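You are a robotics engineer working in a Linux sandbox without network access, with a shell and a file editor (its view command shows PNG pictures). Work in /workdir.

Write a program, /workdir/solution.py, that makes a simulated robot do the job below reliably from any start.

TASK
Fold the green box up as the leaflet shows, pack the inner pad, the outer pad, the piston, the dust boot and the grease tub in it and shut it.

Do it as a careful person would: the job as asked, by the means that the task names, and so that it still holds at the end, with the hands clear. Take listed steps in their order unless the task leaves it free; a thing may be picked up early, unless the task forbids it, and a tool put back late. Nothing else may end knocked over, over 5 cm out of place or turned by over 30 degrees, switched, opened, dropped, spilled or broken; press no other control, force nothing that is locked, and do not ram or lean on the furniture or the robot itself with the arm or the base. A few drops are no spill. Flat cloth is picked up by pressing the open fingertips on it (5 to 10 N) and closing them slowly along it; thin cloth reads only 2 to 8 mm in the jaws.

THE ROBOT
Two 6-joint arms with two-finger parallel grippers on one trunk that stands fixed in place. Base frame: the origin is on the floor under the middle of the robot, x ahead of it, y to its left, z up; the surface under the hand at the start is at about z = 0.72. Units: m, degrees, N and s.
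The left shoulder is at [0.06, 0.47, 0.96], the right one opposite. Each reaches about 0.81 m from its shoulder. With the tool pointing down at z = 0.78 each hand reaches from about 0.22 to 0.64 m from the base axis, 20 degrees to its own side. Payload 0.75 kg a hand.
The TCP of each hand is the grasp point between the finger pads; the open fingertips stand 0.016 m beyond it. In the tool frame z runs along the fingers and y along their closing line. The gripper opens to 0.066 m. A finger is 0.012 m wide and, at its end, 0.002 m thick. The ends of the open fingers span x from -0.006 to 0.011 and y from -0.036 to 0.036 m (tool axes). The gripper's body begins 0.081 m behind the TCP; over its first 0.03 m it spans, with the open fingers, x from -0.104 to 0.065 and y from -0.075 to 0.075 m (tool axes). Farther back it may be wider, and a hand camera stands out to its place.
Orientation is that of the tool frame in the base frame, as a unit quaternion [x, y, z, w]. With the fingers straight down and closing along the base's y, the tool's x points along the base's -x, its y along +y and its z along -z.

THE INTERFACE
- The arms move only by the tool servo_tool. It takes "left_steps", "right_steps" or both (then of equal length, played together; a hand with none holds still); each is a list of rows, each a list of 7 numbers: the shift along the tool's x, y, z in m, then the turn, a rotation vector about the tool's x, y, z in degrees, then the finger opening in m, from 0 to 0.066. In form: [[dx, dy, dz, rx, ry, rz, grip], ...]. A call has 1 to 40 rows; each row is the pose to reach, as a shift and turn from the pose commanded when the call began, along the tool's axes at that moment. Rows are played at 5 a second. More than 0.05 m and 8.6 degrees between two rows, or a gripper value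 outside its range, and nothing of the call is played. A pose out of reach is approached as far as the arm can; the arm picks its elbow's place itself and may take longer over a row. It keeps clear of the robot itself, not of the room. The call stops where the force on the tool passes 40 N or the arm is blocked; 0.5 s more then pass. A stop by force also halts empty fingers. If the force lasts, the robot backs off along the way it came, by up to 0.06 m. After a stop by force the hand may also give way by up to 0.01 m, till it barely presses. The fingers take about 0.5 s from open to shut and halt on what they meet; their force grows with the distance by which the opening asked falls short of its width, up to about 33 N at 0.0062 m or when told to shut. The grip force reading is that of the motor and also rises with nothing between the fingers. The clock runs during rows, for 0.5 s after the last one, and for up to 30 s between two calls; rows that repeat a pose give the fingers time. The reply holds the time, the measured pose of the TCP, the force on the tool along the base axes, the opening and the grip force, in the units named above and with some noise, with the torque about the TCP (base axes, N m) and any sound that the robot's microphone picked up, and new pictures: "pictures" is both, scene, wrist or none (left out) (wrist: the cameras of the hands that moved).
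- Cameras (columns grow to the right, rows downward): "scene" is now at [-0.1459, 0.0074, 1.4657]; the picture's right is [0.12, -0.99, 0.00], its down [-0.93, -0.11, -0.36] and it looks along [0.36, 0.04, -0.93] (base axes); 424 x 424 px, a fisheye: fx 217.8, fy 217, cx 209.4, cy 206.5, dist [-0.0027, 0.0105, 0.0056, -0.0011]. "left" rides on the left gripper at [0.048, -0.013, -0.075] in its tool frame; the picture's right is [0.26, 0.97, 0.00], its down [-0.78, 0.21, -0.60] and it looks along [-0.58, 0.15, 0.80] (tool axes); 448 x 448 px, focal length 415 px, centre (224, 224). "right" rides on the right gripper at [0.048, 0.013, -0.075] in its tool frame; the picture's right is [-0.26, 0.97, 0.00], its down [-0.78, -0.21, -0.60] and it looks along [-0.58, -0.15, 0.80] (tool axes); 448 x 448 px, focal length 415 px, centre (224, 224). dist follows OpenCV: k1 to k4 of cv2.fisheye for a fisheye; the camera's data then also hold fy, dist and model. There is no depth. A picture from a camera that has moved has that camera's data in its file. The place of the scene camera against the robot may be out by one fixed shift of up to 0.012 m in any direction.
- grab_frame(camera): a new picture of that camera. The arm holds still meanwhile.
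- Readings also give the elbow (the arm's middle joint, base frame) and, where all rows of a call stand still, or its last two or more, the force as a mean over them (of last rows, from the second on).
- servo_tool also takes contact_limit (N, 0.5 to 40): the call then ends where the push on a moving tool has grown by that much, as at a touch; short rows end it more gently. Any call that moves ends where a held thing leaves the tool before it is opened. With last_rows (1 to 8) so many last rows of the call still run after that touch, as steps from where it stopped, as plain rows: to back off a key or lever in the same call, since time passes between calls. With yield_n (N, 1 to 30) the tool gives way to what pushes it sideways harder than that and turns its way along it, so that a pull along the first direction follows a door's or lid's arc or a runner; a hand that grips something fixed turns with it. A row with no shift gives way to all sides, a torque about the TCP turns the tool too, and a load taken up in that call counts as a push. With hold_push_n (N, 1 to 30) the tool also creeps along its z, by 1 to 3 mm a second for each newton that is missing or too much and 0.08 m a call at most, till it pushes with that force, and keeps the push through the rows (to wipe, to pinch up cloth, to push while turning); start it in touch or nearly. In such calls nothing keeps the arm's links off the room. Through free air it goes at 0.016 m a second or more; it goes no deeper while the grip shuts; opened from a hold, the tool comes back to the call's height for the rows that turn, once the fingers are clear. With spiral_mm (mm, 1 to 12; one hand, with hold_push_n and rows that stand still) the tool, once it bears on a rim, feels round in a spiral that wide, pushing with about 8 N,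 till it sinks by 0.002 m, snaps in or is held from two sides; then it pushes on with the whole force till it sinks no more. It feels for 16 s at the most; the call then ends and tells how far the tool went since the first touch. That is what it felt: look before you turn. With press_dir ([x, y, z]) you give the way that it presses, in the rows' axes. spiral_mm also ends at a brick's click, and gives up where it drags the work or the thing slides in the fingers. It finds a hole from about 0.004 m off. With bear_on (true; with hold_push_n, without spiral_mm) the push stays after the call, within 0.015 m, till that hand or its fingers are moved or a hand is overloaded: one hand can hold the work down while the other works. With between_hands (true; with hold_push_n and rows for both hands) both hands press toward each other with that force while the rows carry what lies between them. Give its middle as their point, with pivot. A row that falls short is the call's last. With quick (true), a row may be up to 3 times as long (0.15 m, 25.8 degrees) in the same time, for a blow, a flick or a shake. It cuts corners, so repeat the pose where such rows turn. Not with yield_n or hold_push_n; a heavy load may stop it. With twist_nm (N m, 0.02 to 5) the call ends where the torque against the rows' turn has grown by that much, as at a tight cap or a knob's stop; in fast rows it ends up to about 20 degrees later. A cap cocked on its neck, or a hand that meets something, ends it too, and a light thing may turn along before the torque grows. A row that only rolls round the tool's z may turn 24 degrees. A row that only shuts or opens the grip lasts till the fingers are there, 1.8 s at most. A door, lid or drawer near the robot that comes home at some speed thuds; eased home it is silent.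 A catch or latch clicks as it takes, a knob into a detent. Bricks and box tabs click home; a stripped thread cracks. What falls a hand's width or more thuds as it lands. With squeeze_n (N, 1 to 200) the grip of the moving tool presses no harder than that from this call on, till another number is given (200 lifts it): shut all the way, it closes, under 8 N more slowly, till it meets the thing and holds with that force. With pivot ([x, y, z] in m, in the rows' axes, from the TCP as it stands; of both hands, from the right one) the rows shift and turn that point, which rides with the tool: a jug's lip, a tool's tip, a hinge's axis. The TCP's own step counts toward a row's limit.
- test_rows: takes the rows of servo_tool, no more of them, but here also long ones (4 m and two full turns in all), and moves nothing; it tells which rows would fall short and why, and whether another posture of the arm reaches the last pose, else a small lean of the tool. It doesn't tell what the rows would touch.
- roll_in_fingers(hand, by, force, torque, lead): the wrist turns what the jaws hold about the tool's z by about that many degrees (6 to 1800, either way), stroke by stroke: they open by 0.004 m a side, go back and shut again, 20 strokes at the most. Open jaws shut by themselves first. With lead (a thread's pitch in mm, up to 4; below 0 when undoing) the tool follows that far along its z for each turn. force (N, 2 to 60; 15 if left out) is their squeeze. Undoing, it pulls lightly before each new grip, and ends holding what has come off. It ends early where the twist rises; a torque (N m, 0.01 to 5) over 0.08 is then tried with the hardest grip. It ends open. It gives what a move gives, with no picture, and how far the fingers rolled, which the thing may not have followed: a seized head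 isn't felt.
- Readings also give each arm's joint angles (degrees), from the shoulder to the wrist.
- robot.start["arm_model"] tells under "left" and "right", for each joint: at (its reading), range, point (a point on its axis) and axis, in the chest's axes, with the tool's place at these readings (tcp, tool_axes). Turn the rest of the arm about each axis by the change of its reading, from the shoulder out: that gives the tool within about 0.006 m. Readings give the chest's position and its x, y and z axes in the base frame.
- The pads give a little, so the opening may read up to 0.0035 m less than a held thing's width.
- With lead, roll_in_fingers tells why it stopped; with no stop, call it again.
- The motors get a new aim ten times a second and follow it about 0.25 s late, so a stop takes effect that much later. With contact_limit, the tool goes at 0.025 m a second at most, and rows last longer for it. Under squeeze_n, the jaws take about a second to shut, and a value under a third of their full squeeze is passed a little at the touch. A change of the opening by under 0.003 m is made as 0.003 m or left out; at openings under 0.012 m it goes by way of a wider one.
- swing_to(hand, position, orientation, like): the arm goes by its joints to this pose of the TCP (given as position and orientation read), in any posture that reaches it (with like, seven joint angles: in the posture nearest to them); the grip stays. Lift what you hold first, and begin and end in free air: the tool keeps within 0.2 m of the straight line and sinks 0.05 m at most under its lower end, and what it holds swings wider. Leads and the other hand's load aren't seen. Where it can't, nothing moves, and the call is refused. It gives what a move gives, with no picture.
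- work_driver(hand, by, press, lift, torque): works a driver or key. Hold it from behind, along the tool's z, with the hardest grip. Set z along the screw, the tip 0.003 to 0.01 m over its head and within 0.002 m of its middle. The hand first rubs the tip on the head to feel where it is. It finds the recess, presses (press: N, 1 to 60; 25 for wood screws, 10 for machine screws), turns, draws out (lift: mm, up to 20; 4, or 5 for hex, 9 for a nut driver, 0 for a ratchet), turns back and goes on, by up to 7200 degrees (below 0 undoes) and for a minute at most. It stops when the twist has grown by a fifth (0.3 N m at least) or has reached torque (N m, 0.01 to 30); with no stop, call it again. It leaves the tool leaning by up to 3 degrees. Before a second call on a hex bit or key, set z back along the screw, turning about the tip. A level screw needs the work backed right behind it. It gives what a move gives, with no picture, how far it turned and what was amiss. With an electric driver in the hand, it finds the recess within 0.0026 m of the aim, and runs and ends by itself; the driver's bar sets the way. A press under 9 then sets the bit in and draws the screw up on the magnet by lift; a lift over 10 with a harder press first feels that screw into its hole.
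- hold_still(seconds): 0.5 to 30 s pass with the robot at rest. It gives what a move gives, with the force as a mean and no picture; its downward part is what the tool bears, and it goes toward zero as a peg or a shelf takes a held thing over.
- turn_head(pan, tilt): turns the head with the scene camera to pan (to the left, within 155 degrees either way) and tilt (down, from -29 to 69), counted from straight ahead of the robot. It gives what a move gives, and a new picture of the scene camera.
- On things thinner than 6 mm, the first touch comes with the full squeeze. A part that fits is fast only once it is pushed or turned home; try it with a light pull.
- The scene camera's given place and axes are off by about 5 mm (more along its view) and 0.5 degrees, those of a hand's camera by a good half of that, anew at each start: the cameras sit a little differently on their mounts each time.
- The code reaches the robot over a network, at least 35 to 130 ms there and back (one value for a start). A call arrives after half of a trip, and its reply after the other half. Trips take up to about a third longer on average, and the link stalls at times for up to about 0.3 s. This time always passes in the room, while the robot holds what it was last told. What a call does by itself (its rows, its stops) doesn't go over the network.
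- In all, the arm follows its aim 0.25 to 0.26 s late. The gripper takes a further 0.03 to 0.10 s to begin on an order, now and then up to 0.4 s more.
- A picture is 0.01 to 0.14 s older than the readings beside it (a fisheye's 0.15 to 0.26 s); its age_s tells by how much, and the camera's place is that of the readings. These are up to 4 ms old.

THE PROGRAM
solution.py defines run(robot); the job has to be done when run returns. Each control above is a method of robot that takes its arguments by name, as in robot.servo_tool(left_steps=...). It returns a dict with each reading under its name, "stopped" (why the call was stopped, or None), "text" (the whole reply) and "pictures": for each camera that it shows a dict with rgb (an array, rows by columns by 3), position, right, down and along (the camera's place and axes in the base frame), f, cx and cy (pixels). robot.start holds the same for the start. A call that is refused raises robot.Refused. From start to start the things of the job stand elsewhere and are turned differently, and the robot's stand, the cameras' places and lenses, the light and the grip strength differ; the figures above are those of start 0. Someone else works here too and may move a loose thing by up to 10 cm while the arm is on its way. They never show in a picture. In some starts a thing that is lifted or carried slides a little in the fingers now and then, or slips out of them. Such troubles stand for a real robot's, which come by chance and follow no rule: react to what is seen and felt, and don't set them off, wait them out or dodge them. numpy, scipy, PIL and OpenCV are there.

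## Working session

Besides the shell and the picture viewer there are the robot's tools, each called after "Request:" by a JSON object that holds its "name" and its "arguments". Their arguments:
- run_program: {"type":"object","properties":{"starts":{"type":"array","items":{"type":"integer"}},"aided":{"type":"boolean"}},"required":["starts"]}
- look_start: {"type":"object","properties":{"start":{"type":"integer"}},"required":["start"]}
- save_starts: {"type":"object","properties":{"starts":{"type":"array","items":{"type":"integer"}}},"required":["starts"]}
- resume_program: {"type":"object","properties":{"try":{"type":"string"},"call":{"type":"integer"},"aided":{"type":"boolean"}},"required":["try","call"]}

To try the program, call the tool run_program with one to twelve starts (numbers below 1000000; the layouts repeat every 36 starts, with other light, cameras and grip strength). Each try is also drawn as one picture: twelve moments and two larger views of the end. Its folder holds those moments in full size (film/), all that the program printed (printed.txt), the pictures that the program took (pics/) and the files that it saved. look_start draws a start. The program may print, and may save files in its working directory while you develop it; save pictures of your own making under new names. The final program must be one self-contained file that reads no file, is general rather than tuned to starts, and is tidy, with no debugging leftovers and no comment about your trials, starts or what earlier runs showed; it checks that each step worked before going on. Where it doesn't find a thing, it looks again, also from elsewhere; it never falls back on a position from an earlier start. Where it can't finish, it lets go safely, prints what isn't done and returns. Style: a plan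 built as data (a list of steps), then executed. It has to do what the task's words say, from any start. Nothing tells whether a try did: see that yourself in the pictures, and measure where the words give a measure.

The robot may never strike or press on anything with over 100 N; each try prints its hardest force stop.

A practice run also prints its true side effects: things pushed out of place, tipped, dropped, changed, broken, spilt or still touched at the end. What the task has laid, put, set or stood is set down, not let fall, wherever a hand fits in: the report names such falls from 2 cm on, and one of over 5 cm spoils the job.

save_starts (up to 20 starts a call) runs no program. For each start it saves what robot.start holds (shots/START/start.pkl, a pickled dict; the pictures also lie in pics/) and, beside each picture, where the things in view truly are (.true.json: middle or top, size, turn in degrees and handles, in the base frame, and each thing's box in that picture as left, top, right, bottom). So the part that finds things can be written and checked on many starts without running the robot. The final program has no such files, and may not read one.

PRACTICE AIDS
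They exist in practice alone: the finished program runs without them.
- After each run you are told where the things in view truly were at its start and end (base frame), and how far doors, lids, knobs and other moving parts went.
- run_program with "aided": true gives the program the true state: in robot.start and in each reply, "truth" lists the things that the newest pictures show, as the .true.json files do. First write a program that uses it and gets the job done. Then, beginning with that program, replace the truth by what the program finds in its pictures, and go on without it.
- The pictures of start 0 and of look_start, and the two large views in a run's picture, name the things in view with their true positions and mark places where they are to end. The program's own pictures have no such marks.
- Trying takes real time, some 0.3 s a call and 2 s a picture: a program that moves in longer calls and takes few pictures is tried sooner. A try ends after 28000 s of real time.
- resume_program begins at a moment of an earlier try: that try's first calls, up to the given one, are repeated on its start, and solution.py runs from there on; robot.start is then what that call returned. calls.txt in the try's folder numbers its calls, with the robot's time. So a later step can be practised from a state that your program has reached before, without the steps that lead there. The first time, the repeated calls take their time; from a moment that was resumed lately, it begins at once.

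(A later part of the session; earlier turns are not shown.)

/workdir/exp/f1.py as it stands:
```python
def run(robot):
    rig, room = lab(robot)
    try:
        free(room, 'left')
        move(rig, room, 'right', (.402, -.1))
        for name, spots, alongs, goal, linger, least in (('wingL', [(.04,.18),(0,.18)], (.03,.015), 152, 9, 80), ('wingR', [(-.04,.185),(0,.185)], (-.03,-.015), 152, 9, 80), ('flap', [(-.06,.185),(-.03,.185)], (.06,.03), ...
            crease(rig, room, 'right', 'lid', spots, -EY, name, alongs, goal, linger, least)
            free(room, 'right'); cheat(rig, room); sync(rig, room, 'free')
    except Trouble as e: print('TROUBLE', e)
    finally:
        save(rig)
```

```bash
cd /workdir && cat src/i_check.py && cat /tmp/f1.py
```

```text
# ---------------------------------------------------------------- checking on the box

# Folds that move together, and the shapes from which they are sought.
CHAIN = {'front': FRONT, 'back': ('back', 'lid', 'flap')}
SHAPES = {'front': [(89, 79, 101)] + [(front, *rest) for front in (0, 16, 33, 51) for rest in ((0, 0), (12, 10), (28, 20), (45, 35), (53, 66))],
          'back': [(88, 93, 86), (89, 80, 90), (89, 68, 60), (89, 58, 60), (76, 72, 60)] + [(back, lid, 60) for back in (0, 10, 20, 32, 45, 58) for lid in (2, 15, 30, 45)]}
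LENS = {'rgb': np.zeros((448, 448, 3)), 'f': 415., 'cx': 224., 'cy': 224.}


def hide_robot(room, view, camera):
    """Marks what the deck, and the arms apart from the camera's own, hide in a picture."""
    rows, columns = view.light.shape
    uv = np.stack(np.meshgrid(np.arange(1.5, columns, 4), np.arange(1.5, rows, 4)), -1)
    deck = (np.minimum(*(view.onto(uv, z)[..., 0] for z in (.836, TABLE))) < .19).astype(np.float32)
    view.hidden = np.maximum(view.hidden, cv2.resize(deck, (columns, rows)))
    for hand in set(HANDS) - {camera}:
        arm = room.rig.arm[hand]
        P = apply(inv(view.pose), arm_balls(arm, arm.q, arm.width))
        for (u, v), depth, radius in zip(view.pixels(P), P[:, 2], RADII + .003):
            if depth > .03:
                cv2.circle(view.hidden, (int(u), int(v)), int(view.focal[0] * radius / depth) + 1, 1, -1)
    return view


def gap_between(A, B):
    """How far apart two poses of the box are, at the worse of its two ends."""
    ends = [(0, -.1, 0), (0, .2, 0)]
    return np.linalg.norm(apply(A, ends) - apply(B, ends), axis=1).max()


def still_in_place(room):
    """Looks by the head for the box round its known place. If it has gone elsewhere, that becomes its known place."""
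    view = hide_robot(room, room.rig.look('scene'), 'scene')
    pose, match = find_box(view, room.angles, room.box, .14, 45)
    here, there = (Fit(view, guess, room.angles, but=room.unsure, box_spread=(.01, 4.)) for guess in (room.box, pose))
    best = there if match > .2 and there.count > 1.2 * here.count else here
    print('head', round(match, 2), here.count, there.count, '%.2f' % best.share, round(gap_between(best.pose, room.box) * 1000))  # DEV
    if best.count > 30 and gap_between(best.pose, room.box) > .027:
        room.box = best.pose
        return False
    return True


def confirm(room):
    if not still_in_place(room):
        raise Trouble('the box has been moved')


def viewpoints(room, hand, target, loose, worked):
    """Poses of a hand that looks at a point of the box, each with a cost that grows with the doubt its picture would leave."""
    arm, options, prior = room.rig.arm[hand], [], prior_of(loose)
    view = View(LENS, np.eye(4))
    fingers = finger_mask(view, arm.mount, WIDE)
    for slant, bearings in ((0, [0]), (20, range(0, 360, 60)), (38, range(15, 360, 45))):
        for eye in (target + turn(EZ, bearing) @ turn(EY, slant) @ EZ * far for bearing in bearings for far in (.19, .26)):
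            ways = [(arm.joints(pose), pose) for pose in camera_poses(hand, eye, target, 20)]
            ways = [(np.abs(q - arm.goal).max() / 150 + max(0, 1 - slack(q) / 14), pose) for q, pose in ways if slack(q) > 5 and q[4] > 12]
            for cost, pose in sorted(ways, key=lambda way: way[0])[:4:3]:
                view.pose, view.hidden = pose @ arm.mount, fingers
                J = rim_slopes(hide_robot(room, view, hand), inv(view.pose) @ room.box, room.angles, loose)[3]
                spread = np.linalg.inv(J.T @ J / 4 + prior)
                x, y, _ = apply(inv(room.box), target)
                lever = np.array([(1, 0, 0, 0, 0, -y), (0, 1, 0, 0, 0, x), (0, 0, 0, 0, 0, .1)])
                doubt = 1000 * np.sqrt(np.trace(lever @ spread[:6, :6] @ lever.T))
                doubt += sum(np.degrees(np.sqrt(spread[6 + k, 6 + k])) for k, name in enumerate(loose) if name in worked)
                options.append((cost + doubt, pose))
    return options


def merit(fit):
    return (fit.close - .4).sum()


def fit_box(room, view, pose, loose):
    """The box in a picture, from about a pose, with a search for each unsure fold. Gives the fit and the unsure folds that it shows."""
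    fit = Fit(view, pose, room.angles, loose, room.unsure, (24, 16, 10, 6, 3))
    for far in (.01, .022, .036):
        if fit.share < .78:
            shifts = [frame(p=turn(EZ, bearing) @ EX * far) for bearing in range(0, 360, 45)]
            rough = max((Fit(view, shift @ pose, room.angles, (), room.unsure, (16, 10, 6, 3)) for shift in shifts), key=merit)
            fit = max(fit, Fit(view, rough.pose, room.angles, loose, room.unsure, (8, 5, 3)), key=merit)
    angles, sought = fit.angles, [name for name in FOLDS if name in room.unsure]
    for name in sought:
        if name in SHAPES:
            fits = [Fit(view, fit.pose, angles | dict(zip(CHAIN[name], shape)), loose, reaches=(16, 10, 6, 3), box_spread=(.001, .5)) for shape in SHAPES[name]]
            angles = max(fits, key=merit).angles
        else:
            angles[name] = find_angle(view, inv(fit.camera) @ fit.pose, angles, name, *((-60, 115) if name in EARS else (0, 102)))
    fit, shown = Fit(view, fit.pose, angles, loose, reaches=(8, 5, 3, 3)), set()
    counted = np.ones(len(fit.close), bool)
    for name in sought[::-1]:
        own = CARRIES[name][fit.panel] & counted
        if fit.close[own].sum() >= max(8, .5 * own.sum()):
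            shown.add(name)
        else:
            counted &= ~own
    fit.count, fit.share = fit.close[counted].sum(), fit.close[counted].sum() / max(counted.sum(), 1)
    return fit, shown


def loose_folds(room):
    """The folds that may have changed, each with its spread."""
    loose = {name: 4. for name, angle in room.angles.items() if abs(angle) > 2} | dict.fromkeys(room.unsure, 8.)
    return loose | {name: 6. for first in room.unsure for name in CHAIN.get(first, ())[1:] if name not in room.unsure}


def inspect(room, hand, worked=(), near=()):
    """Measures the box's pose, and its folds, by a hand's camera. The folds in worked have to show in the picture.
    A poor fit, or one far from the known place, counts only when a second picture bears it out."""
    room.unsure |= set(worked)
    tried, known, backed = [], [room.box], False
    for _ in range(5):
        frames, loose = panel_frames(room.angles), loose_folds(room)
        target = apply(room.box, np.mean([apply(frames[name], (*PANELS[name][3].mean(0), 0)) for name in near or worked or ('floor',)], 0))
        options = [(cost, pose) for cost, pose in viewpoints(room, hand, target, loose, worked)
                   if all(np.linalg.norm((pose @ CAMERA[hand])[:3, 3] - eye) > .08 for eye in tried)]
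        view = look_from(room, hand, options)
        if view is None:
            break
        tried.append(hide_robot(room, view, hand).pose[:3, 3])
        fit, shown = max((fit_box(room, view, pose, loose) for pose in known), key=lambda pair: pair[0].count)
        note_fit(room, fit, shown)  # DEV
        if fit.count > 50 and fit.share > .6:
            moved, room.box = gap_between(room.box, fit.pose), frame(turn(EZ, yaw_of(fit.pose)), (*fit.pose[:2, 3], TABLE))
            if shown >= set(worked) and (fit.share > .72 and moved < .03 or backed and moved < .01):
                room.unsure -= shown
                room.angles |= {name: angle for name, angle in fit.angles.items() if not any(CARRIES[other][NAMES.index(name)] for other in room.unsure)}
                return
            known, backed = [room.box], True
        elif not still_in_place(room):
            known, backed = [known[0], room.box], False
    raise Trouble('the box does not look as it should')
import sys; sys.path.insert(0,'/workdir')
import glob,re
for d in sorted(glob.glob('runs/07[02]_start*')):
    try: L=open(d+'/out.txt').read().split('\n')
    except: continue
    on=False; st=dict(front=0,top=0,inner=0); out=[]
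    for l in L:
        if l.startswith('== '): on=l.startswith('== 16')
        m=re.match(r'\d+ (\w+) +tip',l)
        if m:
            for k,v in re.findall(r'\b(front|top|inner) (-?[\d.]+)',l.split('|')[1]): st[k]=float(v)
            if on and m[1] in('work','roll','pinch','rub','seat'): out.append('%s(%d,%d,%d)'%(m[1][0:2],st['front'],st['top'],st['inner'])+('!' if 'click' in l else ''))
        elif on and ' fit ' in l:
            t={k:v for k,v in re.findall(r'\b(front|top|inner) -?\d+\((-?\d+)\)',l)}
            if out and out[-1][:2] in('wo','[t','[f','[i','[]'): out.append('['+' '.join(k[0]+v for k,v in t.items())+']')
        elif on and 'sprung' in l: out.append('SPRUNG')
        elif on and 'stopped:' in l: out.append('STOP')
    print(d[5:],' '.join(out)[:330])
```

```bash
cd /workdir && du -sh runs/073_start* | head -20; ls -la runs/073_start6 runs/073_start15 | head -40; dmesg 2>/dev/null | tail -5; df -h /workdir /tmp | cat; cat /sys/fs/cgroup/memory.events 2>/dev/null; cat /sys/fs/cgroup/memory.peak 2>/dev/null
```

```text
105M	runs/073_start15
36M	runs/073_start16
33M	runs/073_start18
31M	runs/073_start19
91M	runs/073_start2
33M	runs/073_start21
36M	runs/073_start22
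35M	runs/073_start23
111M	runs/073_start25
32M	runs/073_start27
100M	runs/073_start29
36M	runs/073_start6
runs/073_start15:
total 73648
drwxr-xr-x   4 agent agent     4096 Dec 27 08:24 .
drwxr-xr-x 119 agent agent     4096 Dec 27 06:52 ..
-rw-r--r--   1 agent agent    17141 Jan  1  1970 calls.txt
drwxr-xr-x   2 agent agent     4096 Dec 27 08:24 film
-rw-r--r--   1 agent agent   903089 Jan  1  1970 film.png
-rw-r--r--   1 agent agent 74292485 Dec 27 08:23 log.pkl
-rw-r--r--   1 agent agent    18636 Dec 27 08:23 out.txt
drwxr-xr-x   2 agent agent    12288 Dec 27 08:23 pics
-rw-r--r--   1 agent agent        8 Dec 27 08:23 printed.txt
-rw-r--r--   1 agent agent   141270 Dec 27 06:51 solution.py

runs/073_start6:
total 216
drwxr-xr-x   4 agent agent   4096 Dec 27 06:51 .
drwxr-xr-x 119 agent agent   4096 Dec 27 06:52 ..
drwxr-xr-x   2 agent agent  36864 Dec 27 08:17 .link
-rw-r--r--   1 agent agent  14903 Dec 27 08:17 out.txt
drwxr-xr-x   2 agent agent  12288 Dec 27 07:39 pics
-rw-r--r--   1 agent agent      0 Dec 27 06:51 printed.txt
-rw-r--r--   1 agent agent 141270 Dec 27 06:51 solution.py
Filesystem      Size  Used Avail Use% Mounted on
/dev/vda        252G  6.2G   75G   8% /
/dev/vda        252G  6.2G   75G   8% /
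```

```bash
cd /workdir && cat src/f_rig.py && cat exp/devkit.py exp/full.py
```

```text
# ---------------------------------------------------------------- the robot

STIFFNESS = vec(200, 280, 380, 40, 100, 20)
FRICTION = vec(.15, 1.1, .45, .3, .35, .25)
SAG = vec(0, 2.7, .7, 0, 0, 0)


class Trouble(Exception):
    """A step did not work."""


class Arm:
    """What is known of one arm: its readings, its last command, and how both differ from the truth."""

    def __init__(self, hand):
        self.hand = hand
        self.errors = np.zeros(15)
        self.mount = CAMERA[hand]
        self.lead = np.array([-FRICTION, FRICTION])
        self.way = np.zeros(6)
        self.astray = self.bearing = False
        self.q = self.goal = self.command = self.read = self.grip = self.width = None

    def true_pose(self, q, errors=None):
        e = self.errors if errors is None else errors
        return frame(p=e[6:9]) @ links(self.hand, q + np.degrees(e[:6]))[0] @ nudge(e[9:])

    def joints(self, T, like=None):
        """The joint readings at which the tool truly has the pose T."""
        e = self.errors
        q = joints_for(self.hand, frame(p=-e[6:9]) @ T @ inv(nudge(e[9:])), like)
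        return None if q is None else q - np.degrees(e[:6])

    @property
    def pose(self):
        return self.true_pose(self.q)

    @property
    def aim(self):
        return self.true_pose(self.goal)

    def push(self, q, force):
        """How far the joints must be told to go on for the fingertips to push with this force."""
        J = jacobian(self.hand, q)
        lever = links(self.hand, q)[0][:3, :3] @ TIP
        return np.degrees(J.T @ np.r_[force, np.cross(lever, force)] / STIFFNESS)

    def sag(self, q):
        T, points, axes = links(self.hand, q)
        return SAG * (np.cross(apply(T, (0, 0, -.1)) - points, EZ) * axes).sum(1)

    def ahead(self, q):
        """The lead that the joints need against their sag, and against their friction the way that they go now."""
        return self.sag(q) + self.lead.mean(0) + self.way * (self.lead[1] - self.lead[0]) / 2

    def resting(self):
        """The command that a stop leaves behind: it holds the arm where it is."""
        return links(self.hand, self.q + self.sag(self.q))[0]


def between(A, B, grip):
    """As few rows as will take the tool from one commanded pose to another."""
    D = inv(A) @ B
    n = int(max(np.linalg.norm(D[:3, 3]) / .049, np.degrees(np.linalg.norm(rotvec(D[:3, :3]))) / 8.5)) + 1
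    return [(blend(A, B, k / n), grip) for k in range(1, n + 1)]


class Rig:
    """Moves the tools along true paths, and takes pictures."""

    def __init__(self, robot):
        self.robot = robot
        self.arm = {h: Arm(h) for h in HANDS}
        self.scene_error, self.carrying, self.clicks = np.eye(4), False, 0
        self.log = []
        self.take(robot.start)
        for arm in self.arm.values():
            arm.command, arm.goal, arm.grip = arm.read, arm.q, arm.width

    def take(self, reply):
        self.reply = reply
        self.clicks += str(reply.get('heard')).count('click')
        for h, arm in self.arm.items():
            q = np.delete(reply[h + '_joint angles'], 2)
            arm.read = frame(Rotation.from_quat(reply[h + '_orientation']).as_matrix(), reply[h + '_position'])
            J = jacobian(h, q)[:3]
            miss = arm.read[:3, 3] - links(h, q)[0][:3, 3]
            arm.q = q + np.degrees(J.T @ np.linalg.solve(J @ J.T + .05 * np.eye(3), miss))
            arm.width, arm.force = reply[h + '_gripper_width'], np.array(reply[h + '_contact_force'])
        self.log.append(dict(reply={k: v for k, v in reply.items() if k != 'pictures'}, n=self.robot.n, state=dump_state(self), scene_error=self.scene_error, clicks=self.clicks, arms={h: pickle.loads(pickle.dumps(vars(a))) for h, a in self.arm.items()}))  # DEV

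    def swing(self, hand, T, like=None):
        arm = self.arm[hand]
        q = joints_for(hand, T, like)
        self.take(self.robot.swing_to(hand=hand, position=T[:3, 3].tolist(), orientation=Rotation.from_matrix(T[:3, :3]).as_quat().tolist(),
                                      like=np.insert(q, 2, 0).tolist()))
        arm.way, arm.command, arm.goal, arm.astray = np.zeros(6), T, q, False

    def send(self, tracks, **options):
        """Plays commanded poses with openings, a list for each hand. Card that gives way between the fingers does not end it."""
        length = max(map(len, tracks.values()))
        tracks = {h: track + track[-1:] * (length - len(track)) for h, track in tracks.items()}
        done, slips = 0, 0
        while done < length:
            count = min(40, length - done)
            for h, track in tracks.items():
                for k in range(1, count):
                    if np.linalg.norm(rotvec(self.arm[h].command[:3, :3].T @ track[done + k][0][:3, :3])) > np.radians(100):
                        count = min(count, k)
            steps = {}
            for h, track in tracks.items():
                moves = [(inv(self.arm[h].command) @ T, grip) for T, grip in track[done:done + count]]
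                steps[h + '_steps'] = [[*D[:3, 3].tolist(), *np.degrees(rotvec(D[:3, :3])).tolist(), float(grip)] for D, grip in moves]
                self.arm[h].command, self.arm[h].grip = track[done + count - 1]
            self.take(self.robot.servo_tool(**steps, **options))
            stopped = self.reply['stopped']
            if stopped or any('out of reach' in key for key in self.reply): print('stopped:', stopped, [v for k, v in self.reply.items() if 'out of reach' in k])  # DEV
            if stopped and 'left the tool' in stopped and not self.carrying and slips < 4:
                row = done + max(0, int(re.search(r'\d+', stopped)[0]) - 2)
                rest = {h: tracks[h][row:] if h in tracks else [(arm.command, arm.grip)] for h, arm in self.arm.items()}
                for h, arm in self.arm.items():
                    arm.command = arm.resting()
                    rest[h] = between(arm.command, *rest[h][0]) + rest[h][1:]
                length = max(map(len, rest.values()))
                tracks, done, slips = {h: track + track[-1:] * (length - len(track)) for h, track in rest.items()}, 0, slips + 1
            elif stopped or any('out of reach' in key for key in self.reply):
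                self.recover(tracks, stopped)
                return False
            else:
                done += count
        return True

    def recover(self, moved, stopped):
        """After a call that fell short. A stop also takes the push off a hand that only held the work down, so that is put on again."""
        for h in moved:
            arm = self.arm[h]
            arm.command, arm.goal, arm.way, arm.astray, arm.bearing = arm.resting(), arm.q, np.zeros(6), True, False
        for h in set(HANDS) - set(moved) if stopped else ():
            arm = self.arm[h]
            before, arm.command, arm.astray = arm.command, arm.resting(), True
            if arm.bearing:
                self.send({h: between(arm.command, before, arm.grip) + [(before, arm.grip)]})

    def track(self, hand, joints, grip=None, force=None, after=()):
        """The commands that take the joints through these readings, after some that are still to be sent."""
        arm = self.arm[hand]
        grips = np.broadcast_to(arm.grip if grip is None else grip, len(joints))
        forces = np.broadcast_to(np.zeros(3) if force is None else force, (len(joints), 3))
        rows, last, held = [], after[-1][0] if after else arm.command, arm.goal.copy()
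        for q, grip, force in zip(joints, grips, forces):
            moved = np.abs(q - held) > .12
            arm.way, held = np.where(moved, np.sign(q - held), arm.way), np.where(moved, q, held)
            T = links(hand, q + arm.ahead(q) + arm.push(q, force))[0]
            rows += between(last, T, grip)
            last = T
        arm.goal, arm.bearing = joints[-1], forces[-1].any()
        return rows

    def line(self, hand, poses, step=.025):
        """Joint readings along straight lines through these true poses."""
        arm = self.arm[hand]
        A, joints = arm.aim, [arm.goal]
        for B in poses:
            n = int(max(np.linalg.norm(B[:3, 3] - A[:3, 3]) / step, np.degrees(np.linalg.norm(rotvec(A[:3, :3].T @ B[:3, :3]))) / min(6.5, step * 500))) + 1
            for k in range(1, n + 1):
                joints.append(arm.joints(blend(A, B, k / n), joints[-1]))
                if slack(joints[-1]) < -1:
                    raise Trouble(f'the {hand} hand cannot reach {B[:3, 3].round(3)}')
            A = B
        return joints[1:]

    def sweep(self, hand, q):
        """Joint readings along a straight line in the joints."""
        start = self.arm[hand].goal
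        poses = [links(hand, start + (q - start) * s)[0] for s in np.linspace(0, 1, 13)]
        cost = max(max(np.linalg.norm(B[:3, 3] - A[:3, 3]) / .04, np.degrees(np.linalg.norm(rotvec(A[:3, :3].T @ B[:3, :3]))) / 7.5)
                   for A, B in zip(poses, poses[1:]))
        n = int(12 * cost) + 1
        return [start + (q - start) * k / n for k in range(1, n + 1)]

    def move(self, hand, poses, step=.025, grip=None, force=None, **options):
        poses = poses if isinstance(poses, list) else [poses]
        return self.send({hand: self.track(hand, self.line(hand, poses, step), grip, force)}, **options)

    def follow(self, hand, stroke, **options):
        """Goes through the points of a stroke; the opening changes in steps that the fingers can make."""
        arm, rows = self.arm[hand], []
        before = given = arm.grip
        for way in stroke:
            joints, grips = self.line(hand, [way.pose], way.step), []
            for grip in np.linspace(before, way.grip, len(joints) + 1)[1:]:
                if abs(grip - given) >= .003 or grip == way.grip in (0, WIDE):
                    given = grip
                grips.append(given)
            rows += self.track(hand, joints, grips, way.force, rows)
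            rows += rows[-1:] * way.wait
            before = way.grip
        return self.send({hand: rows}, **options)

    def wait(self, seconds):
        self.take(self.robot.hold_still(seconds=seconds))

    def press_home(self, hand, force, seconds, most=20.):
        """Stays at the goal for a while, pushing along a force as hard as it takes for the fingertips to be there."""
        arm, way = self.arm[hand], unit(force)
        for _ in range(int(seconds / 1.5)):
            miss = np.dot(apply(arm.aim, TIP) - apply(arm.pose, TIP), way)
            force = way * np.clip(np.dot(force, way) + 700 * miss, 0, most)
            if not self.send({hand: self.track(hand, [arm.goal], force=force) * 5}):
                return False
        return True

    def settle(self, hand, within=.0012, tries=3):
        """In free air: brings the joints to their goal, and learns their friction on the way."""
        arm = self.arm[hand]
        for _ in range(tries):
            miss = arm.goal - arm.q
            if np.linalg.norm(apply(arm.aim, TIP) - apply(arm.pose, TIP)) < within:
                break
            for j in np.flatnonzero(np.abs(miss) > .1):
                if arm.way[j]:
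                    arm.lead[int(arm.way[j] > 0), j] += .5 * miss[j]
                arm.way[j] = np.sign(miss[j])
            self.send({hand: self.track(hand, [arm.goal])})

    def look(self, camera):
        """A new picture, with the camera where it truly is."""
        reply = self.robot.grab_frame(camera=camera)
        view = View(reply['pictures'][camera])
        if camera == 'scene':
            view.pose = view.pose @ self.scene_error
        else:
            arm = self.arm[camera]
            view.hand, view.q = camera, arm.q
            view.pose = arm.pose @ arm.mount
            view.hidden = finger_mask(view, arm.mount, arm.width)
        self.log.append(dict(snap=camera, pic=reply['pictures'][camera], truth=reply.get('truth'), pose=view.pose, hidden=np.packbits(view.hidden > 0), q=getattr(view, 'q', None)))  # DEV
        return view


def tool_pose(tip, z, y, finger=0, width=0.):
    """The tool's pose with a fingertip (the one at +y or -y; 0 for the middle) at tip, its z as given and its y as near to y as may be."""
    z = unit(z)
    y = unit(np.asarray(y, float) - z * np.dot(y, z))
    R = np.array([np.cross(y, z), y, z]).T
    return frame(R, tip - R @ (TIP + EY * finger * width / 2))


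PARK = {h: tool_pose((.33, .47 * SIDE[h], 1.03), -EZ, EY) for h in HANDS}
DRAWN_IN = {h: tool_pose((.27, .3 * SIDE[h], .92), -EZ, EY) for h in HANDS}


def calibrate(rig, views, scene, pose):
    """Finds the errors of both arms' readings, and of the scene camera's place, from pictures of the flat blank. Gives the blank's pose."""
    for h, arm in rig.arm.items():
        arm.mount = find_mount(h, [v for v in views if v.hand == h])
    spread = np.r_[np.tile(np.r_[np.radians([.8, 1, 1, 2.5, 2, 2.5]), [.004] * 3, [.004] * 3, [.006] * 3], 2), .02, .02, .05]

    def unpack(x):
        return {'left': x[:15], 'right': x[15:30]}, frame(turn(EZ, yaw_of(pose) + np.degrees(x[32])), pose[:3, 3] + (x[30], x[31], 0))

    x, seen = np.zeros(33), []
    for rough in (True, False):
        errors, box = unpack(x)
        seen = []
        for view in views:
            arm = rig.arm[view.hand]
            view.pose, view.hidden = arm.true_pose(view.q, errors[view.hand]) @ arm.mount, finger_mask(view, arm.mount, WIDE)
            guess = find_box(view, (), box, .07, 9)[0] if rough else box
            fit = Fit(view, guess, box_spread=(1e-5, .01), camera_spread=(.02, 4.), reaches=(24, 16, 12, 8, 5, 3, 3) if rough else (8, 5, 3, 3))
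            if fit.count > 60 and fit.share > .6:
                spread_of_view = np.linalg.inv(fit.information[6:, 6:] + np.eye(6)) + np.diag([.0005 ** 2] * 3 + [.0015 ** 2] * 3)
                seen.append((view, inv(fit.camera) @ fit.pose, np.linalg.cholesky(np.linalg.inv(spread_of_view)).T))

        def misses(x):
            errors, box = unpack(x)
            out = [x / spread]
            for view, box_in_camera, weight in seen:
                arm = rig.arm[view.hand]
                D = box_in_camera @ inv(box) @ arm.true_pose(view.q, errors[view.hand]) @ arm.mount
                out.append(weight @ np.r_[D[:3, 3], cv2.Rodrigues(D[:3, :3])[0][:, 0]])
            return np.concatenate(out)

        for scale in (100, 10, 3, 3):
            r = misses(x)
            J = np.array([(misses(x + 1e-6 * e) - r) / 1e-6 for e in np.eye(33)]).T
            w = np.r_[np.ones(33), np.repeat(1 / (1 + (r[33:].reshape(-1, 6) ** 2).mean(1) / scale ** 2), 6)]
            x = x - np.linalg.solve(J.T @ (J * w[:, None]), J.T @ (w * r))
    errors, box = unpack(x)
    for h, arm in rig.arm.items():
        arm.errors = errors[h]
    print('calibration', [v.hand[0] for v, _, _ in seen], np.sqrt((r[33:].reshape(-1, 6) ** 2).mean(1)).round(1))  # DEV
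    for view in views:
        view.pose = rig.arm[view.hand].true_pose(view.q) @ rig.arm[view.hand].mount
    given = scene.pose
    scene.pose = box @ inv(pose) @ given
    fit = Fit(scene, box, box_spread=(1e-5, .01), camera_spread=(.01, .7))
    rig.scene_error = inv(given) @ fit.camera
    scene.pose = fit.camera
    return box, {h: sum(v.hand == h for v, _, _ in seen) for h in HANDS}


import pickle, base64, zlib
class Counted:
    def __init__(s, robot, n=0): s.r, s.n, s.start, s.Refused = robot, n, robot.start, robot.Refused
    def __getattr__(s, k):
        f = getattr(s.r, k)
        def g(*a, **kw):
            s.n += 1
            return f(*a, **kw)
        return g
SHORT = {'left side': 'sideL', 'right side': 'sideR', 'front wall': 'front', 'wall top': 'top', 'inner wall': 'inner', 'back wall': 'back', 'lid': 'lid', 'lid flap': 'flap',
         'left front ear': 'fearL', 'right front ear': 'fearR', 'left back ear': 'bearL', 'right back ear': 'bearR', 'left lid wing': 'wingL', 'right lid wing': 'wingR'}
def truth_of(truth):
    A, B = {}, None
    for t in truth or []:
        if 'now' in t and t['name'][10:] in SHORT: A[SHORT[t['name'][10:]]] = t['now']
        if t['name'] == 'green box': B = t
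    return A, B
SHOWN = {}
def say(rig, tag, hand=None, box=None):
    A, B = truth_of(rig.reply.get('truth'))
    s = f'{rig.robot.n} {tag:10s}'
    if hand:
        a = rig.arm[hand]; tip = apply(inv(box) @ a.pose, TIP) * 1000; aim = apply(inv(box) @ a.aim, TIP) * 1000
        s += ' tip %.0f %.0f %.1f miss %.1f %.1f %.1f' % (*tip, *(tip - aim)) + ' F %.0f %.0f %.0f' % tuple(box[:3, :3].T @ a.force) + ' w %.1f g %.0f' % (a.width * 1000, rig.reply[hand + '_grasp_force'])
    s += " | " + " ".join(f"{k} {v:.1f}" for k, v in sorted(A.items()) if abs(v - SHOWN.get(k, 0)) > .45); SHOWN.update({k: v for k, v in A.items() if abs(v - SHOWN.get(k, 0)) > .45})
    if B: s += ' | %.0f %.0f %.0f y%.0f t%.0f' % (*np.array(B['centre']) * 1000, B['yaw'], B['tilt'])
    for k in rig.reply:
        if 'sound' in k or 'hear' in k or k != 'text' and 'click' in str(rig.reply[k])[:200]: s += f' {k}={rig.reply[k]}'
    print(s)
def dump_state(rig):
    room = getattr(rig, 'room', None)
    if room is None: return None
    return pickle.dumps({k: v for k, v in vars(room).items() if k not in ('rig', 'bench', 'views', 'note', 'work_area')})
def pack_bench(b): return dict(top=b.top, bare=b.bare, heights=np.round(b.heights / b.CELL).astype(np.uint8))
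def unpack_bench(d):
    b = Bench.__new__(Bench); b.top, b.bare, b.heights = d['top'], d['bare'], d['heights'] * Bench.CELL
    b.places = b.CORNER + b.CELL * np.moveaxis(np.indices((*b.SHAPE[:2], 1)), 0, -1)[:, :, 0]
    b.field = (ndimage.distance_transform_edt(np.arange(b.SHAPE[2]) >= d['heights'][..., None]) - .5) * b.CELL
    b.spare = ndimage.distance_transform_edt(b.bare & (b.places[..., 0] > .2)) * b.CELL
    b.inland = ndimage.distance_transform_edt(b.top) * b.CELL
    return b
def lab(robot):
    if RESUME is None:
        rig = Rig(Counted(robot)); return rig, Room(rig)
    ds = [pickle.loads(zlib.decompress(base64.b64decode(r))) for r in RESUME]
    d = min(ds, key=lambda d: abs(d['time'] - robot.start['time']) + 100 * sum(np.abs(d['arms'][h]['read'][:3, 3] - robot.start[h + '_position']).sum() for h in HANDS))
    rig = Rig(Counted(robot, d['n'])); room = Room(rig)
    for h, a in rig.arm.items(): vars(a).update(d['arms'][h])
    rig.scene_error = d['scene_error']; rig.clicks = d['clicks']; vars(room).update(d['state']); room.bench = unpack_bench(d['bench'])
    return rig, room
def save(rig):
    if getattr(rig.room, 'bench', None): rig.log.append(dict(bench=pack_bench(rig.room.bench)))
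    pickle.dump(rig.log, open('log.pkl', 'wb'))
def sync(rig, room, tag='', hand=None): say(rig, tag, hand, room.box)
def truth_pose(truth, angles):
    A, B = truth_of(truth); F = panel_frames({**angles, **A}); a, b = [], []
    for t in truth or []:
        n = 'floor' if t['name'] == 'green box' else SHORT.get(t['name'][10:]) if 'now' in t else None
        if n and n[:4] != 'wing':
            o = PANELS[n][3]; a.append(apply(F[n], (*(o.min(0) + o.max(0)) / 2, CARD / 2))[:2]); b.append(t['centre'][:2])
    if len(a) < 3: return None
    a, b = np.array(a), np.array(b); u, v = a - a.mean(0), b - b.mean(0)
    R = turn(EZ, np.degrees(np.arctan2((u[:, 0] * v[:, 1] - u[:, 1] * v[:, 0]).sum(), (u * v).sum())))
    return frame(R, (*(b.mean(0) - R[:2, :2] @ a.mean(0)), TABLE))
def note_fit(room, fit, shown):
    truth = room.rig.log[-1].get('truth'); A = truth_of(truth)[0]
    d = inv(room.box) @ fit.pose; T = truth_pose(truth, fit.angles); e = None if T is None else inv(T) @ fit.pose
    print(room.rig.robot.n, ' fit %d %.2f' % (fit.count, fit.share), 'moved %.0f %.0f %.1f' % (*d[:2, 3] * 1000, yaw_of(d)), '' if e is None else 'err %.0f %.0f %.1f' % (*e[:2, 3] * 1000, yaw_of(e)),
          ' '.join('%s %.0f(%.0f)%s' % (n, fit.angles[n], A.get(n, -99), '' if n in shown else '?') for n in FOLDS if n in room.unsure), '|',
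          ' '.join('%s %.0f(%.0f)' % (n, a, A[n]) for n, a in fit.angles.items() if n in A and n not in room.unsure and abs(a - A[n]) > 3.5))
def run(robot):
    import contextlib, traceback
    with open('out.txt', 'w', buffering=1) as out, contextlib.redirect_stdout(out):
        rig, room = lab(robot)
        try:
            if carry_out(room, getattr(room, 'step', 0)) < len(PLAN): print('GAVE UP')
            hands_clear(room); rig.look('scene'); rig.wait(.5); sync(rig, room, 'END')
        except Exception as e:
            traceback.print_exc(file=out)
        save(rig)
    print('step', room.step)
```

```bash
cd /workdir && cp -r src old/src_ctx14 && cat src/a_head.py src/g_room.py src/h_survey.py
```

```text
import re
from collections import Counter
from contextlib import suppress
from itertools import product

import numpy as np
import cv2
from scipy import ndimage
from scipy.spatial.distance import cdist
from scipy.spatial.transform import Rotation

HANDS = ('left', 'right')
OTHER = {'left': 'right', 'right': 'left'}
EX, EY, EZ = np.eye(3)


# ---------------------------------------------------------------- rigid motions

def vec(*v):
    return np.array(v, float)


def unit(v):
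    return np.asarray(v, float) / np.linalg.norm(v)


def turn(axis, degrees):
    """The rotation matrix about a unit axis."""
    return cv2.Rodrigues(np.asarray(axis, float) * np.radians(degrees))[0]


def rotvec(R):
    """The rotation vector of a matrix, in radians."""
    return Rotation.from_matrix(R).as_rotvec()


def frame(R=np.eye(3), p=(0, 0, 0)):
    T = np.eye(4)
    T[:3, :3], T[:3, 3] = R, p
    return T


def inv(T):
    return frame(T[:3, :3].T, -T[:3, :3].T @ T[:3, 3])


def apply(T, points):
    return np.asarray(points, float) @ T[:3, :3].T + T[:3, 3]


def hinge(axis, point, degrees):
    """The motion that turns about a line."""
    R = turn(axis, degrees)
    return frame(R, point - R @ point)


def blend(A, B, s):
    """The pose a share s of the way from A to B."""
    w = rotvec(A[:3, :3].T @ B[:3, :3])
    return frame(A[:3, :3] @ cv2.Rodrigues(w * s)[0], A[:3, 3] + s * (B[:3, 3] - A[:3, 3]))


def wrap(degrees):
    return (degrees + 180) % 360 - 180


# ---------------------------------------------------------------- keeping clear

def _hand_balls():
    """Balls that cover a hand, in its tool axes: x, y, z, radius, and the finger that each rides on."""
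    balls = [(x, y, -85, 15, 0) for x in (-10, 10) for y in range(-63, 64, 21)]
    balls += [(x, y, -79, 16, 0) for x in (33, 52) for y in (-18, 0, 18)]
    balls += [(x, 0, -114, 26, 0) for x in (-82, -56, -30)]
    balls += [(0, 0, z, radius, 0) for z, radius in ((-128, 42), (-163, 46), (-200, 44))]
    for s in (-1, 1):
        for up in (2, 8, 15, 23, 33, 45, 60):
            radius = 1.5 + .18 * up
            balls += [(x, s * (1 + .26 * up), 16 - up, radius, s) for x in (-2.5 - .36 * up + radius, 3, 8.2 + .3 * up - radius)]
    balls = np.array(balls, float)
    return balls[:, :3] / 1000, balls[:, 3] / 1000, balls[:, 4]


BALL_POINT, BALL_RADIUS, BALL_FINGER = _hand_balls()
ARM_SHARES = np.linspace(.12, 1, 8)[:, None]
RADII = np.r_[BALL_RADIUS, .056, .056, .053, .044, .04, .04, .04, .04]
ON_FINGER = np.r_[BALL_FINGER != 0, np.zeros(len(ARM_SHARES), bool)]
NO_LOAD = np.zeros((0, 4))


def arm_balls(arm, q, width):
    """The middles of the balls that cover a hand and its forearm."""
    _, points, _ = links(arm.hand, q)
    hand = apply(arm.true_pose(q), BALL_POINT + np.outer(BALL_FINGER, EY) * width / 2)
    return np.vstack([hand, points[3] + (points[2] - points[3]) * ARM_SHARES])


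class Way:
    """A point of a stroke: the tool's pose, the opening asked, the push, the length of a row on the way there,
    the opening expected, how many rows it stays, and where the box, with the other hand on it, has been slid to by then."""

    def __init__(self, pose, grip, force=(0, 0, 0), step=.025, width=None, wait=0, box=None):
        self.pose, self.grip, self.force, self.step, self.wait, self.box = pose, grip, np.asarray(force, float), step, wait, box
        self.width = grip if width is None else width


def raised(pose, height):
    return frame(p=EZ * height) @ pose


class Room:
    """What stands on the bench, and the motions that keep clear of it."""

    def __init__(self, rig):
        self.rig = rig
        rig.room = self  # DEV
        self.box, self.angles, self.unsure = None, {}, set()
        self.bench, self.parts, self.views = None, {}, []
        self.stages, self.work_area = {}, None
        self.load = {h: NO_LOAD for h in HANDS}

    def expect(self, **angles):
        """Notes where folds should be after some work; they are unsure until a picture has shown them."""
        self.angles.update(angles)
        self.unsure |= set(angles) - {name for first in angles for name in CHAIN.get(first, ())[1:]}

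    def panels(self, but=(), above=0.):
        frames = panel_frames(self.angles)
        return [block(self.box @ frames[name], (*outline.min(0), 0), (*outline.max(0), CARD))
                for name, (_, _, _, outline) in PANELS.items()
                if name not in but and self.box is not None and (outline @ frames[name][2, :2]).max() + frames[name][2, 3] > above - CARD]

    def gauge(self, hand, touch=None, beside=None):
        """A function that tells how clear a posture is. The fingers may meet the bench and what touch names.
        The other hand is where it stands now, or at the point beside."""
        arm, other = (self.rig.arm[h] for h in (hand, OTHER[hand]))
        others = arm_balls(other, other.joints(beside.pose), beside.width) if beside else arm_balls(other, other.q, other.width)
        fixed = [DECK] + [PARTS[name].solid(pose) for name, pose in self.parts.items() if name not in (touch or ())]
        for_body = [BENCH] + self.panels()
        for_fingers = for_body if touch is None else self.panels(touch, .008)
        load = self.load[hand]

        def clearance(q, width, box=None):
            balls = arm_balls(arm, q, width)
            gaps = np.minimum(distances(balls, fixed), self.bench.clearance(balls))
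            if box is not None:
                balls = apply(self.box @ inv(box), balls)
            gaps = np.minimum(gaps, (cdist(balls, others) - RADII).min(1) - .004) - RADII
            body = distances(balls[~ON_FINGER], for_body) - RADII[~ON_FINGER]
            fingers = distances(balls[ON_FINGER], for_fingers) - RADII[ON_FINGER]
            least = min(gaps.min(), body.min(), fingers.min())
            if len(load):
                held = apply(arm.true_pose(q), load[:, :3])
                least = min(least, (np.minimum(distances(held, fixed + for_fingers), self.bench.clearance(held)) - load[:, 3]).min())
            return least
        return clearance

    def choose(self, hand, options, touch=(), beside=None, room=.012):
        """The best of some strokes, each given with a cost of its own, as (cost, stroke); the stroke is None if none will do.
        A stroke is a list of points, or a tuple of such lists."""
        arm, clearance = self.rig.arm[hand], self.gauge(hand, touch, beside)
        best = (np.inf, None)
        for cost, stroke in sorted(options, key=lambda option: option[0]):
            if cost >= best[0]:
                break
            joints, free, ways = [None], np.inf, sum(stroke, []) if isinstance(stroke, tuple) else stroke
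            for way in ways:
                joints.append(arm.joints(way.pose, joints[-1]))
                free = min(free, slack(joints[-1]))
                if free < 3.5 or joints[-1][4] * joints[1][4] < 0 or way.force[2] < -6 and self.bench.support(apply(way.pose, TIP)) < .014:
                    break
            else:
                cost += 3 * max(0, 1 - free / 14) + abs(joints[1][5] - arm.goal[5]) / 1500
                gap = min(clearance(q, way.width, way.box) for q, way in zip(joints[1:], ways)) if cost < best[0] else 0
                cost += 5 * max(0, 1 - gap / room)
                if gap > .001 and cost < best[0]:
                    best = (cost, stroke)
                    self.note = f'cost {cost:.2f} slack {free:.0f} gap {gap * 1000:.0f} q {joints[1].round()}'  # DEV
        return best

    def pair(self, holder, holds, held, jobs):
        """The hold that goes best with the other hand's jobs, each given as (options, touch). Gives (cost of all, hold)."""
        costs = sorted((self.choose(holder, [option], held) for option in holds), key=lambda pair: pair[0])
        best = (np.inf, None)
        for cost, stroke in costs[:16]:
            for options, touch in jobs:
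                if cost < best[0]:
                    cost += self.choose(OTHER[holder], options, touch, stroke[-1])[0]
            if cost < best[0]:
                best = (cost, stroke)
        return best

    def best(self, hand, options, touch, what):
        stroke = self.choose(hand, options, touch)[1]
        if stroke is None:
            raise Trouble(f'the {hand} hand cannot get at the {what}')
        print(what, hand, (stroke[0][0] if isinstance(stroke, tuple) else stroke[0]).pose[:3, 2].round(2), self.note)  # DEV
        return stroke

    def route(self, hand, start, end, width):
        """Postures that lead through free air from one to another; None if there is no such way."""
        arm, clearance = self.rig.arm[hand], self.gauge(hand)
        ends = min(clearance(q, width) for q in (start, end))

        def lifted(q, height):
            return arm.joints(frame(p=(0, SIDE[hand] * height[1], height[0])) @ arm.true_pose(q), q)

        def worst(route):
            legs = [a + (b - a) * s for a, b in zip(route, route[1:]) for s in np.linspace(0, 1, 3 + int(np.abs(b - a).max() / 5))]
            return min(clearance(q, width) for q in legs)

        def routes():
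            yield [start, end]
            for via in ([], *([np.r_[arm.joints(pose)[:5], (start[5] + end[5]) / 2]] for pose in (PARK[hand], DRAWN_IN[hand]))):
                for height in ((.04, 0), (.06, .05), (.1, .02), (.1, .1), (.16, .08), (.14, .18)):
                    yield [start, lifted(start, height), *via, lifted(end, height), end]

        best = (-np.inf, None)
        for route in routes():
            if min(map(slack, route[1:])) > 1:
                best = max(best, (worst(route), route), key=lambda pair: pair[0])
                if best[0] > min(.02, ends - .001):
                    break
        return best[1] if best[0] >= min(.003, ends - .002) else None

    def travel(self, hand, goal, grip=None):
        """Takes a hand through free air to a pose."""
        arm = self.rig.arm[hand]
        if arm.astray:
            self.rig.swing(hand, raised(arm.read, .01), arm.q)
        grip = arm.grip if grip is None else grip
        route, rows = self.route(hand, arm.goal, arm.joints(goal), max(grip, arm.width)), []
        if route is None:
            raise Trouble(f'the {hand} hand finds no free way')
        for q in route[1:]:
            rows += self.rig.track(hand, self.rig.sweep(hand, q), grip, after=rows)
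        if not self.rig.send({hand: rows}):
            raise Trouble(f'the {hand} hand was stopped on its way')

    def park(self, hand):
        if self.rig.arm[hand].astray or np.linalg.norm(self.rig.arm[hand].aim - PARK[hand]) > .01:
            self.travel(hand, PARK[hand])




# ---------------------------------------------------------------- looking round

# Camera places for the calibration, in the blank's axes: the eye, the point looked at, and the wrist's roll.
CALIBRATION = {'left': (((-.06, .16, .27), (0, .1, 0), -70), ((0, .1, .3), (0, 0, 0), 0), ((-.05, .12, .28), (0, .05, 0), 80)),
               'right': (((-.02, -.2, .26), (0, -.03, 0), -60), ((-.14, -.2, .22), (0, -.03, 0), 0), ((-.1, -.16, .27), (0, 0, 0), 70))}
# Views of the bench, in the robot's axes: the hand, the eye, and the place looked at.
OVERVIEW = (('right', (.4, -.1, 1.1), (.33, -.1)), ('right', (.36, -.2, 1.1), (.53, -.1)), ('right', (.42, -.32, 1.1), (.36, -.38)),
            ('right', (.42, -.58, 1.), (.44, -.22)), ('left', (.4, .2, 1.1), (.55, .08)), ('left', (.38, .08, 1.), (.4, -.3)))
FURTHER_VIEWS = [('left' if y > .02 else 'right', (min(x, .4), y + (.1 if y > .02 else -.1), 1.08), (x, y))
                 for y in (-.15, .05, -.35, .25, .45, -.55) for x in (.28, .45, .62)]
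SURE = .68


def camera_poses(hand, eye, target, step=30):
    """Tool poses that put a hand's camera at a place, looking at a point."""
    z = unit(np.asarray(target) - eye)
    for roll in range(0, 360, step):
        y = turn(z, roll) @ unit(np.cross(z, (.3, .5, .81)))
        yield frame(np.array([np.cross(y, z), y, z]).T, eye) @ inv(CAMERA[hand])


def look_from(room, hand, options):
    """A picture from the best of some poses, each given with a cost; None if the hand gets to none of them."""
    stroke = room.choose(hand, [(cost, [Way(pose, WIDE)]) for cost, pose in options], None, room=.025)[1]
    if stroke is None:
        return None
    try:
        room.travel(hand, stroke[0].pose, WIDE)
    except Trouble:
        return None
    return room.rig.look(hand)


def look_at(room, hand, eye, target, roll=0):
    """A picture of a point from about a place, with the wrist rolled about so far."""
    arm, options = room.rig.arm[hand], []
    if room.rig.arm[OTHER[hand]].aim[1, 3] * SIDE[hand] > -.3:
        room.park(OTHER[hand])
    for back in (0, .2, .4):
        for pose in camera_poses(hand, eye + back * (SHOULDER[hand] + (.25, 0, .15) - eye), target, 12):
            q = arm.joints(pose)
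            if slack(q) > 4 and q[4] > 12:
                options.append((5 * back + abs(q[5] - roll) / 60 + abs(q[3]) / 120, pose))
    return look_from(room, hand, options)


def blank_from_head(rig):
    """A picture by the head in which the flat blank shows well, and the blank's pose in it."""
    for pan, tilt in ((10, 58), (35, 55), (-20, 55)):
        rig.take(rig.robot.turn_head(pan=pan, tilt=tilt))
        scene = View(rig.reply['pictures']['scene'])
        pose, match = find_box(scene)
        if match > .4:
            return scene, Fit(scene, pose, box_spread=(.02, 5), camera_spread=(1e-4, .01)).pose
    raise Trouble('the blank is not in sight')


def get_bearings(room):
    """Finds the blank, and calibrates both arms on it. Does that again if the blank was moved meanwhile."""
    rig = room.rig
    for hand in HANDS:
        rig.swing(hand, PARK[hand])
    scene, pose = blank_from_head(rig)
    for _ in range(3):
        room.box, room.bench, views = pose, Bench([scene], blank_solids(pose)), []
        for hand in HANDS:
            views += [look_at(room, hand, apply(pose, eye), apply(pose, target), roll) for eye, target, roll in CALIBRATION[hand]]
            room.park(hand)
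        before, (scene, pose) = pose, blank_from_head(rig)
        if np.abs(apply(inv(before) @ pose, PANELS['lid'][1]) - PANELS['lid'][1]).max() < .004:
            room.box, used = calibrate(rig, list(filter(None, views)), scene, pose)
            if min(used.values()) > 1:
                room.views = [scene, *filter(None, views)]
                return
            scene, pose = blank_from_head(rig)
    raise Trouble('the arms could not be calibrated on the blank')


def survey(room):
    """Finds the parts, and maps the rest of the bench."""
    views, found = room.views, {name: (None, 0.) for name in PARTS}
    for k, (hand, eye, target) in enumerate([*OVERVIEW, *FURTHER_VIEWS]):
        if k >= len(OVERVIEW) and min(score for _, score in found.values()) > SURE:
            break
        view = look_at(room, hand, vec(*eye), vec(*target, TABLE))
        if view:
            views.append(view)
            for name, part in PARTS.items():
                found[name] = max(found[name], part.find(view, target, .26), key=lambda pair: pair[1])
    print('parts', {n: (p is not None and p[:2, 3].round(3).tolist(), round(float(s), 2)) for n, (p, s) in found.items()}, len(views))  # DEV
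    missing = [name for name, (_, score) in found.items() if score < SURE]
    if missing:
        raise Trouble('not in sight: ' + ', '.join(missing))
    room.parts = {name: pose for name, (pose, _) in found.items()}
    room.bench = Bench(views, blank_solids(room.box) + [PARTS[name].solid(pose) for name, pose in room.parts.items()])
    for hand in HANDS:
        room.park(hand)
```

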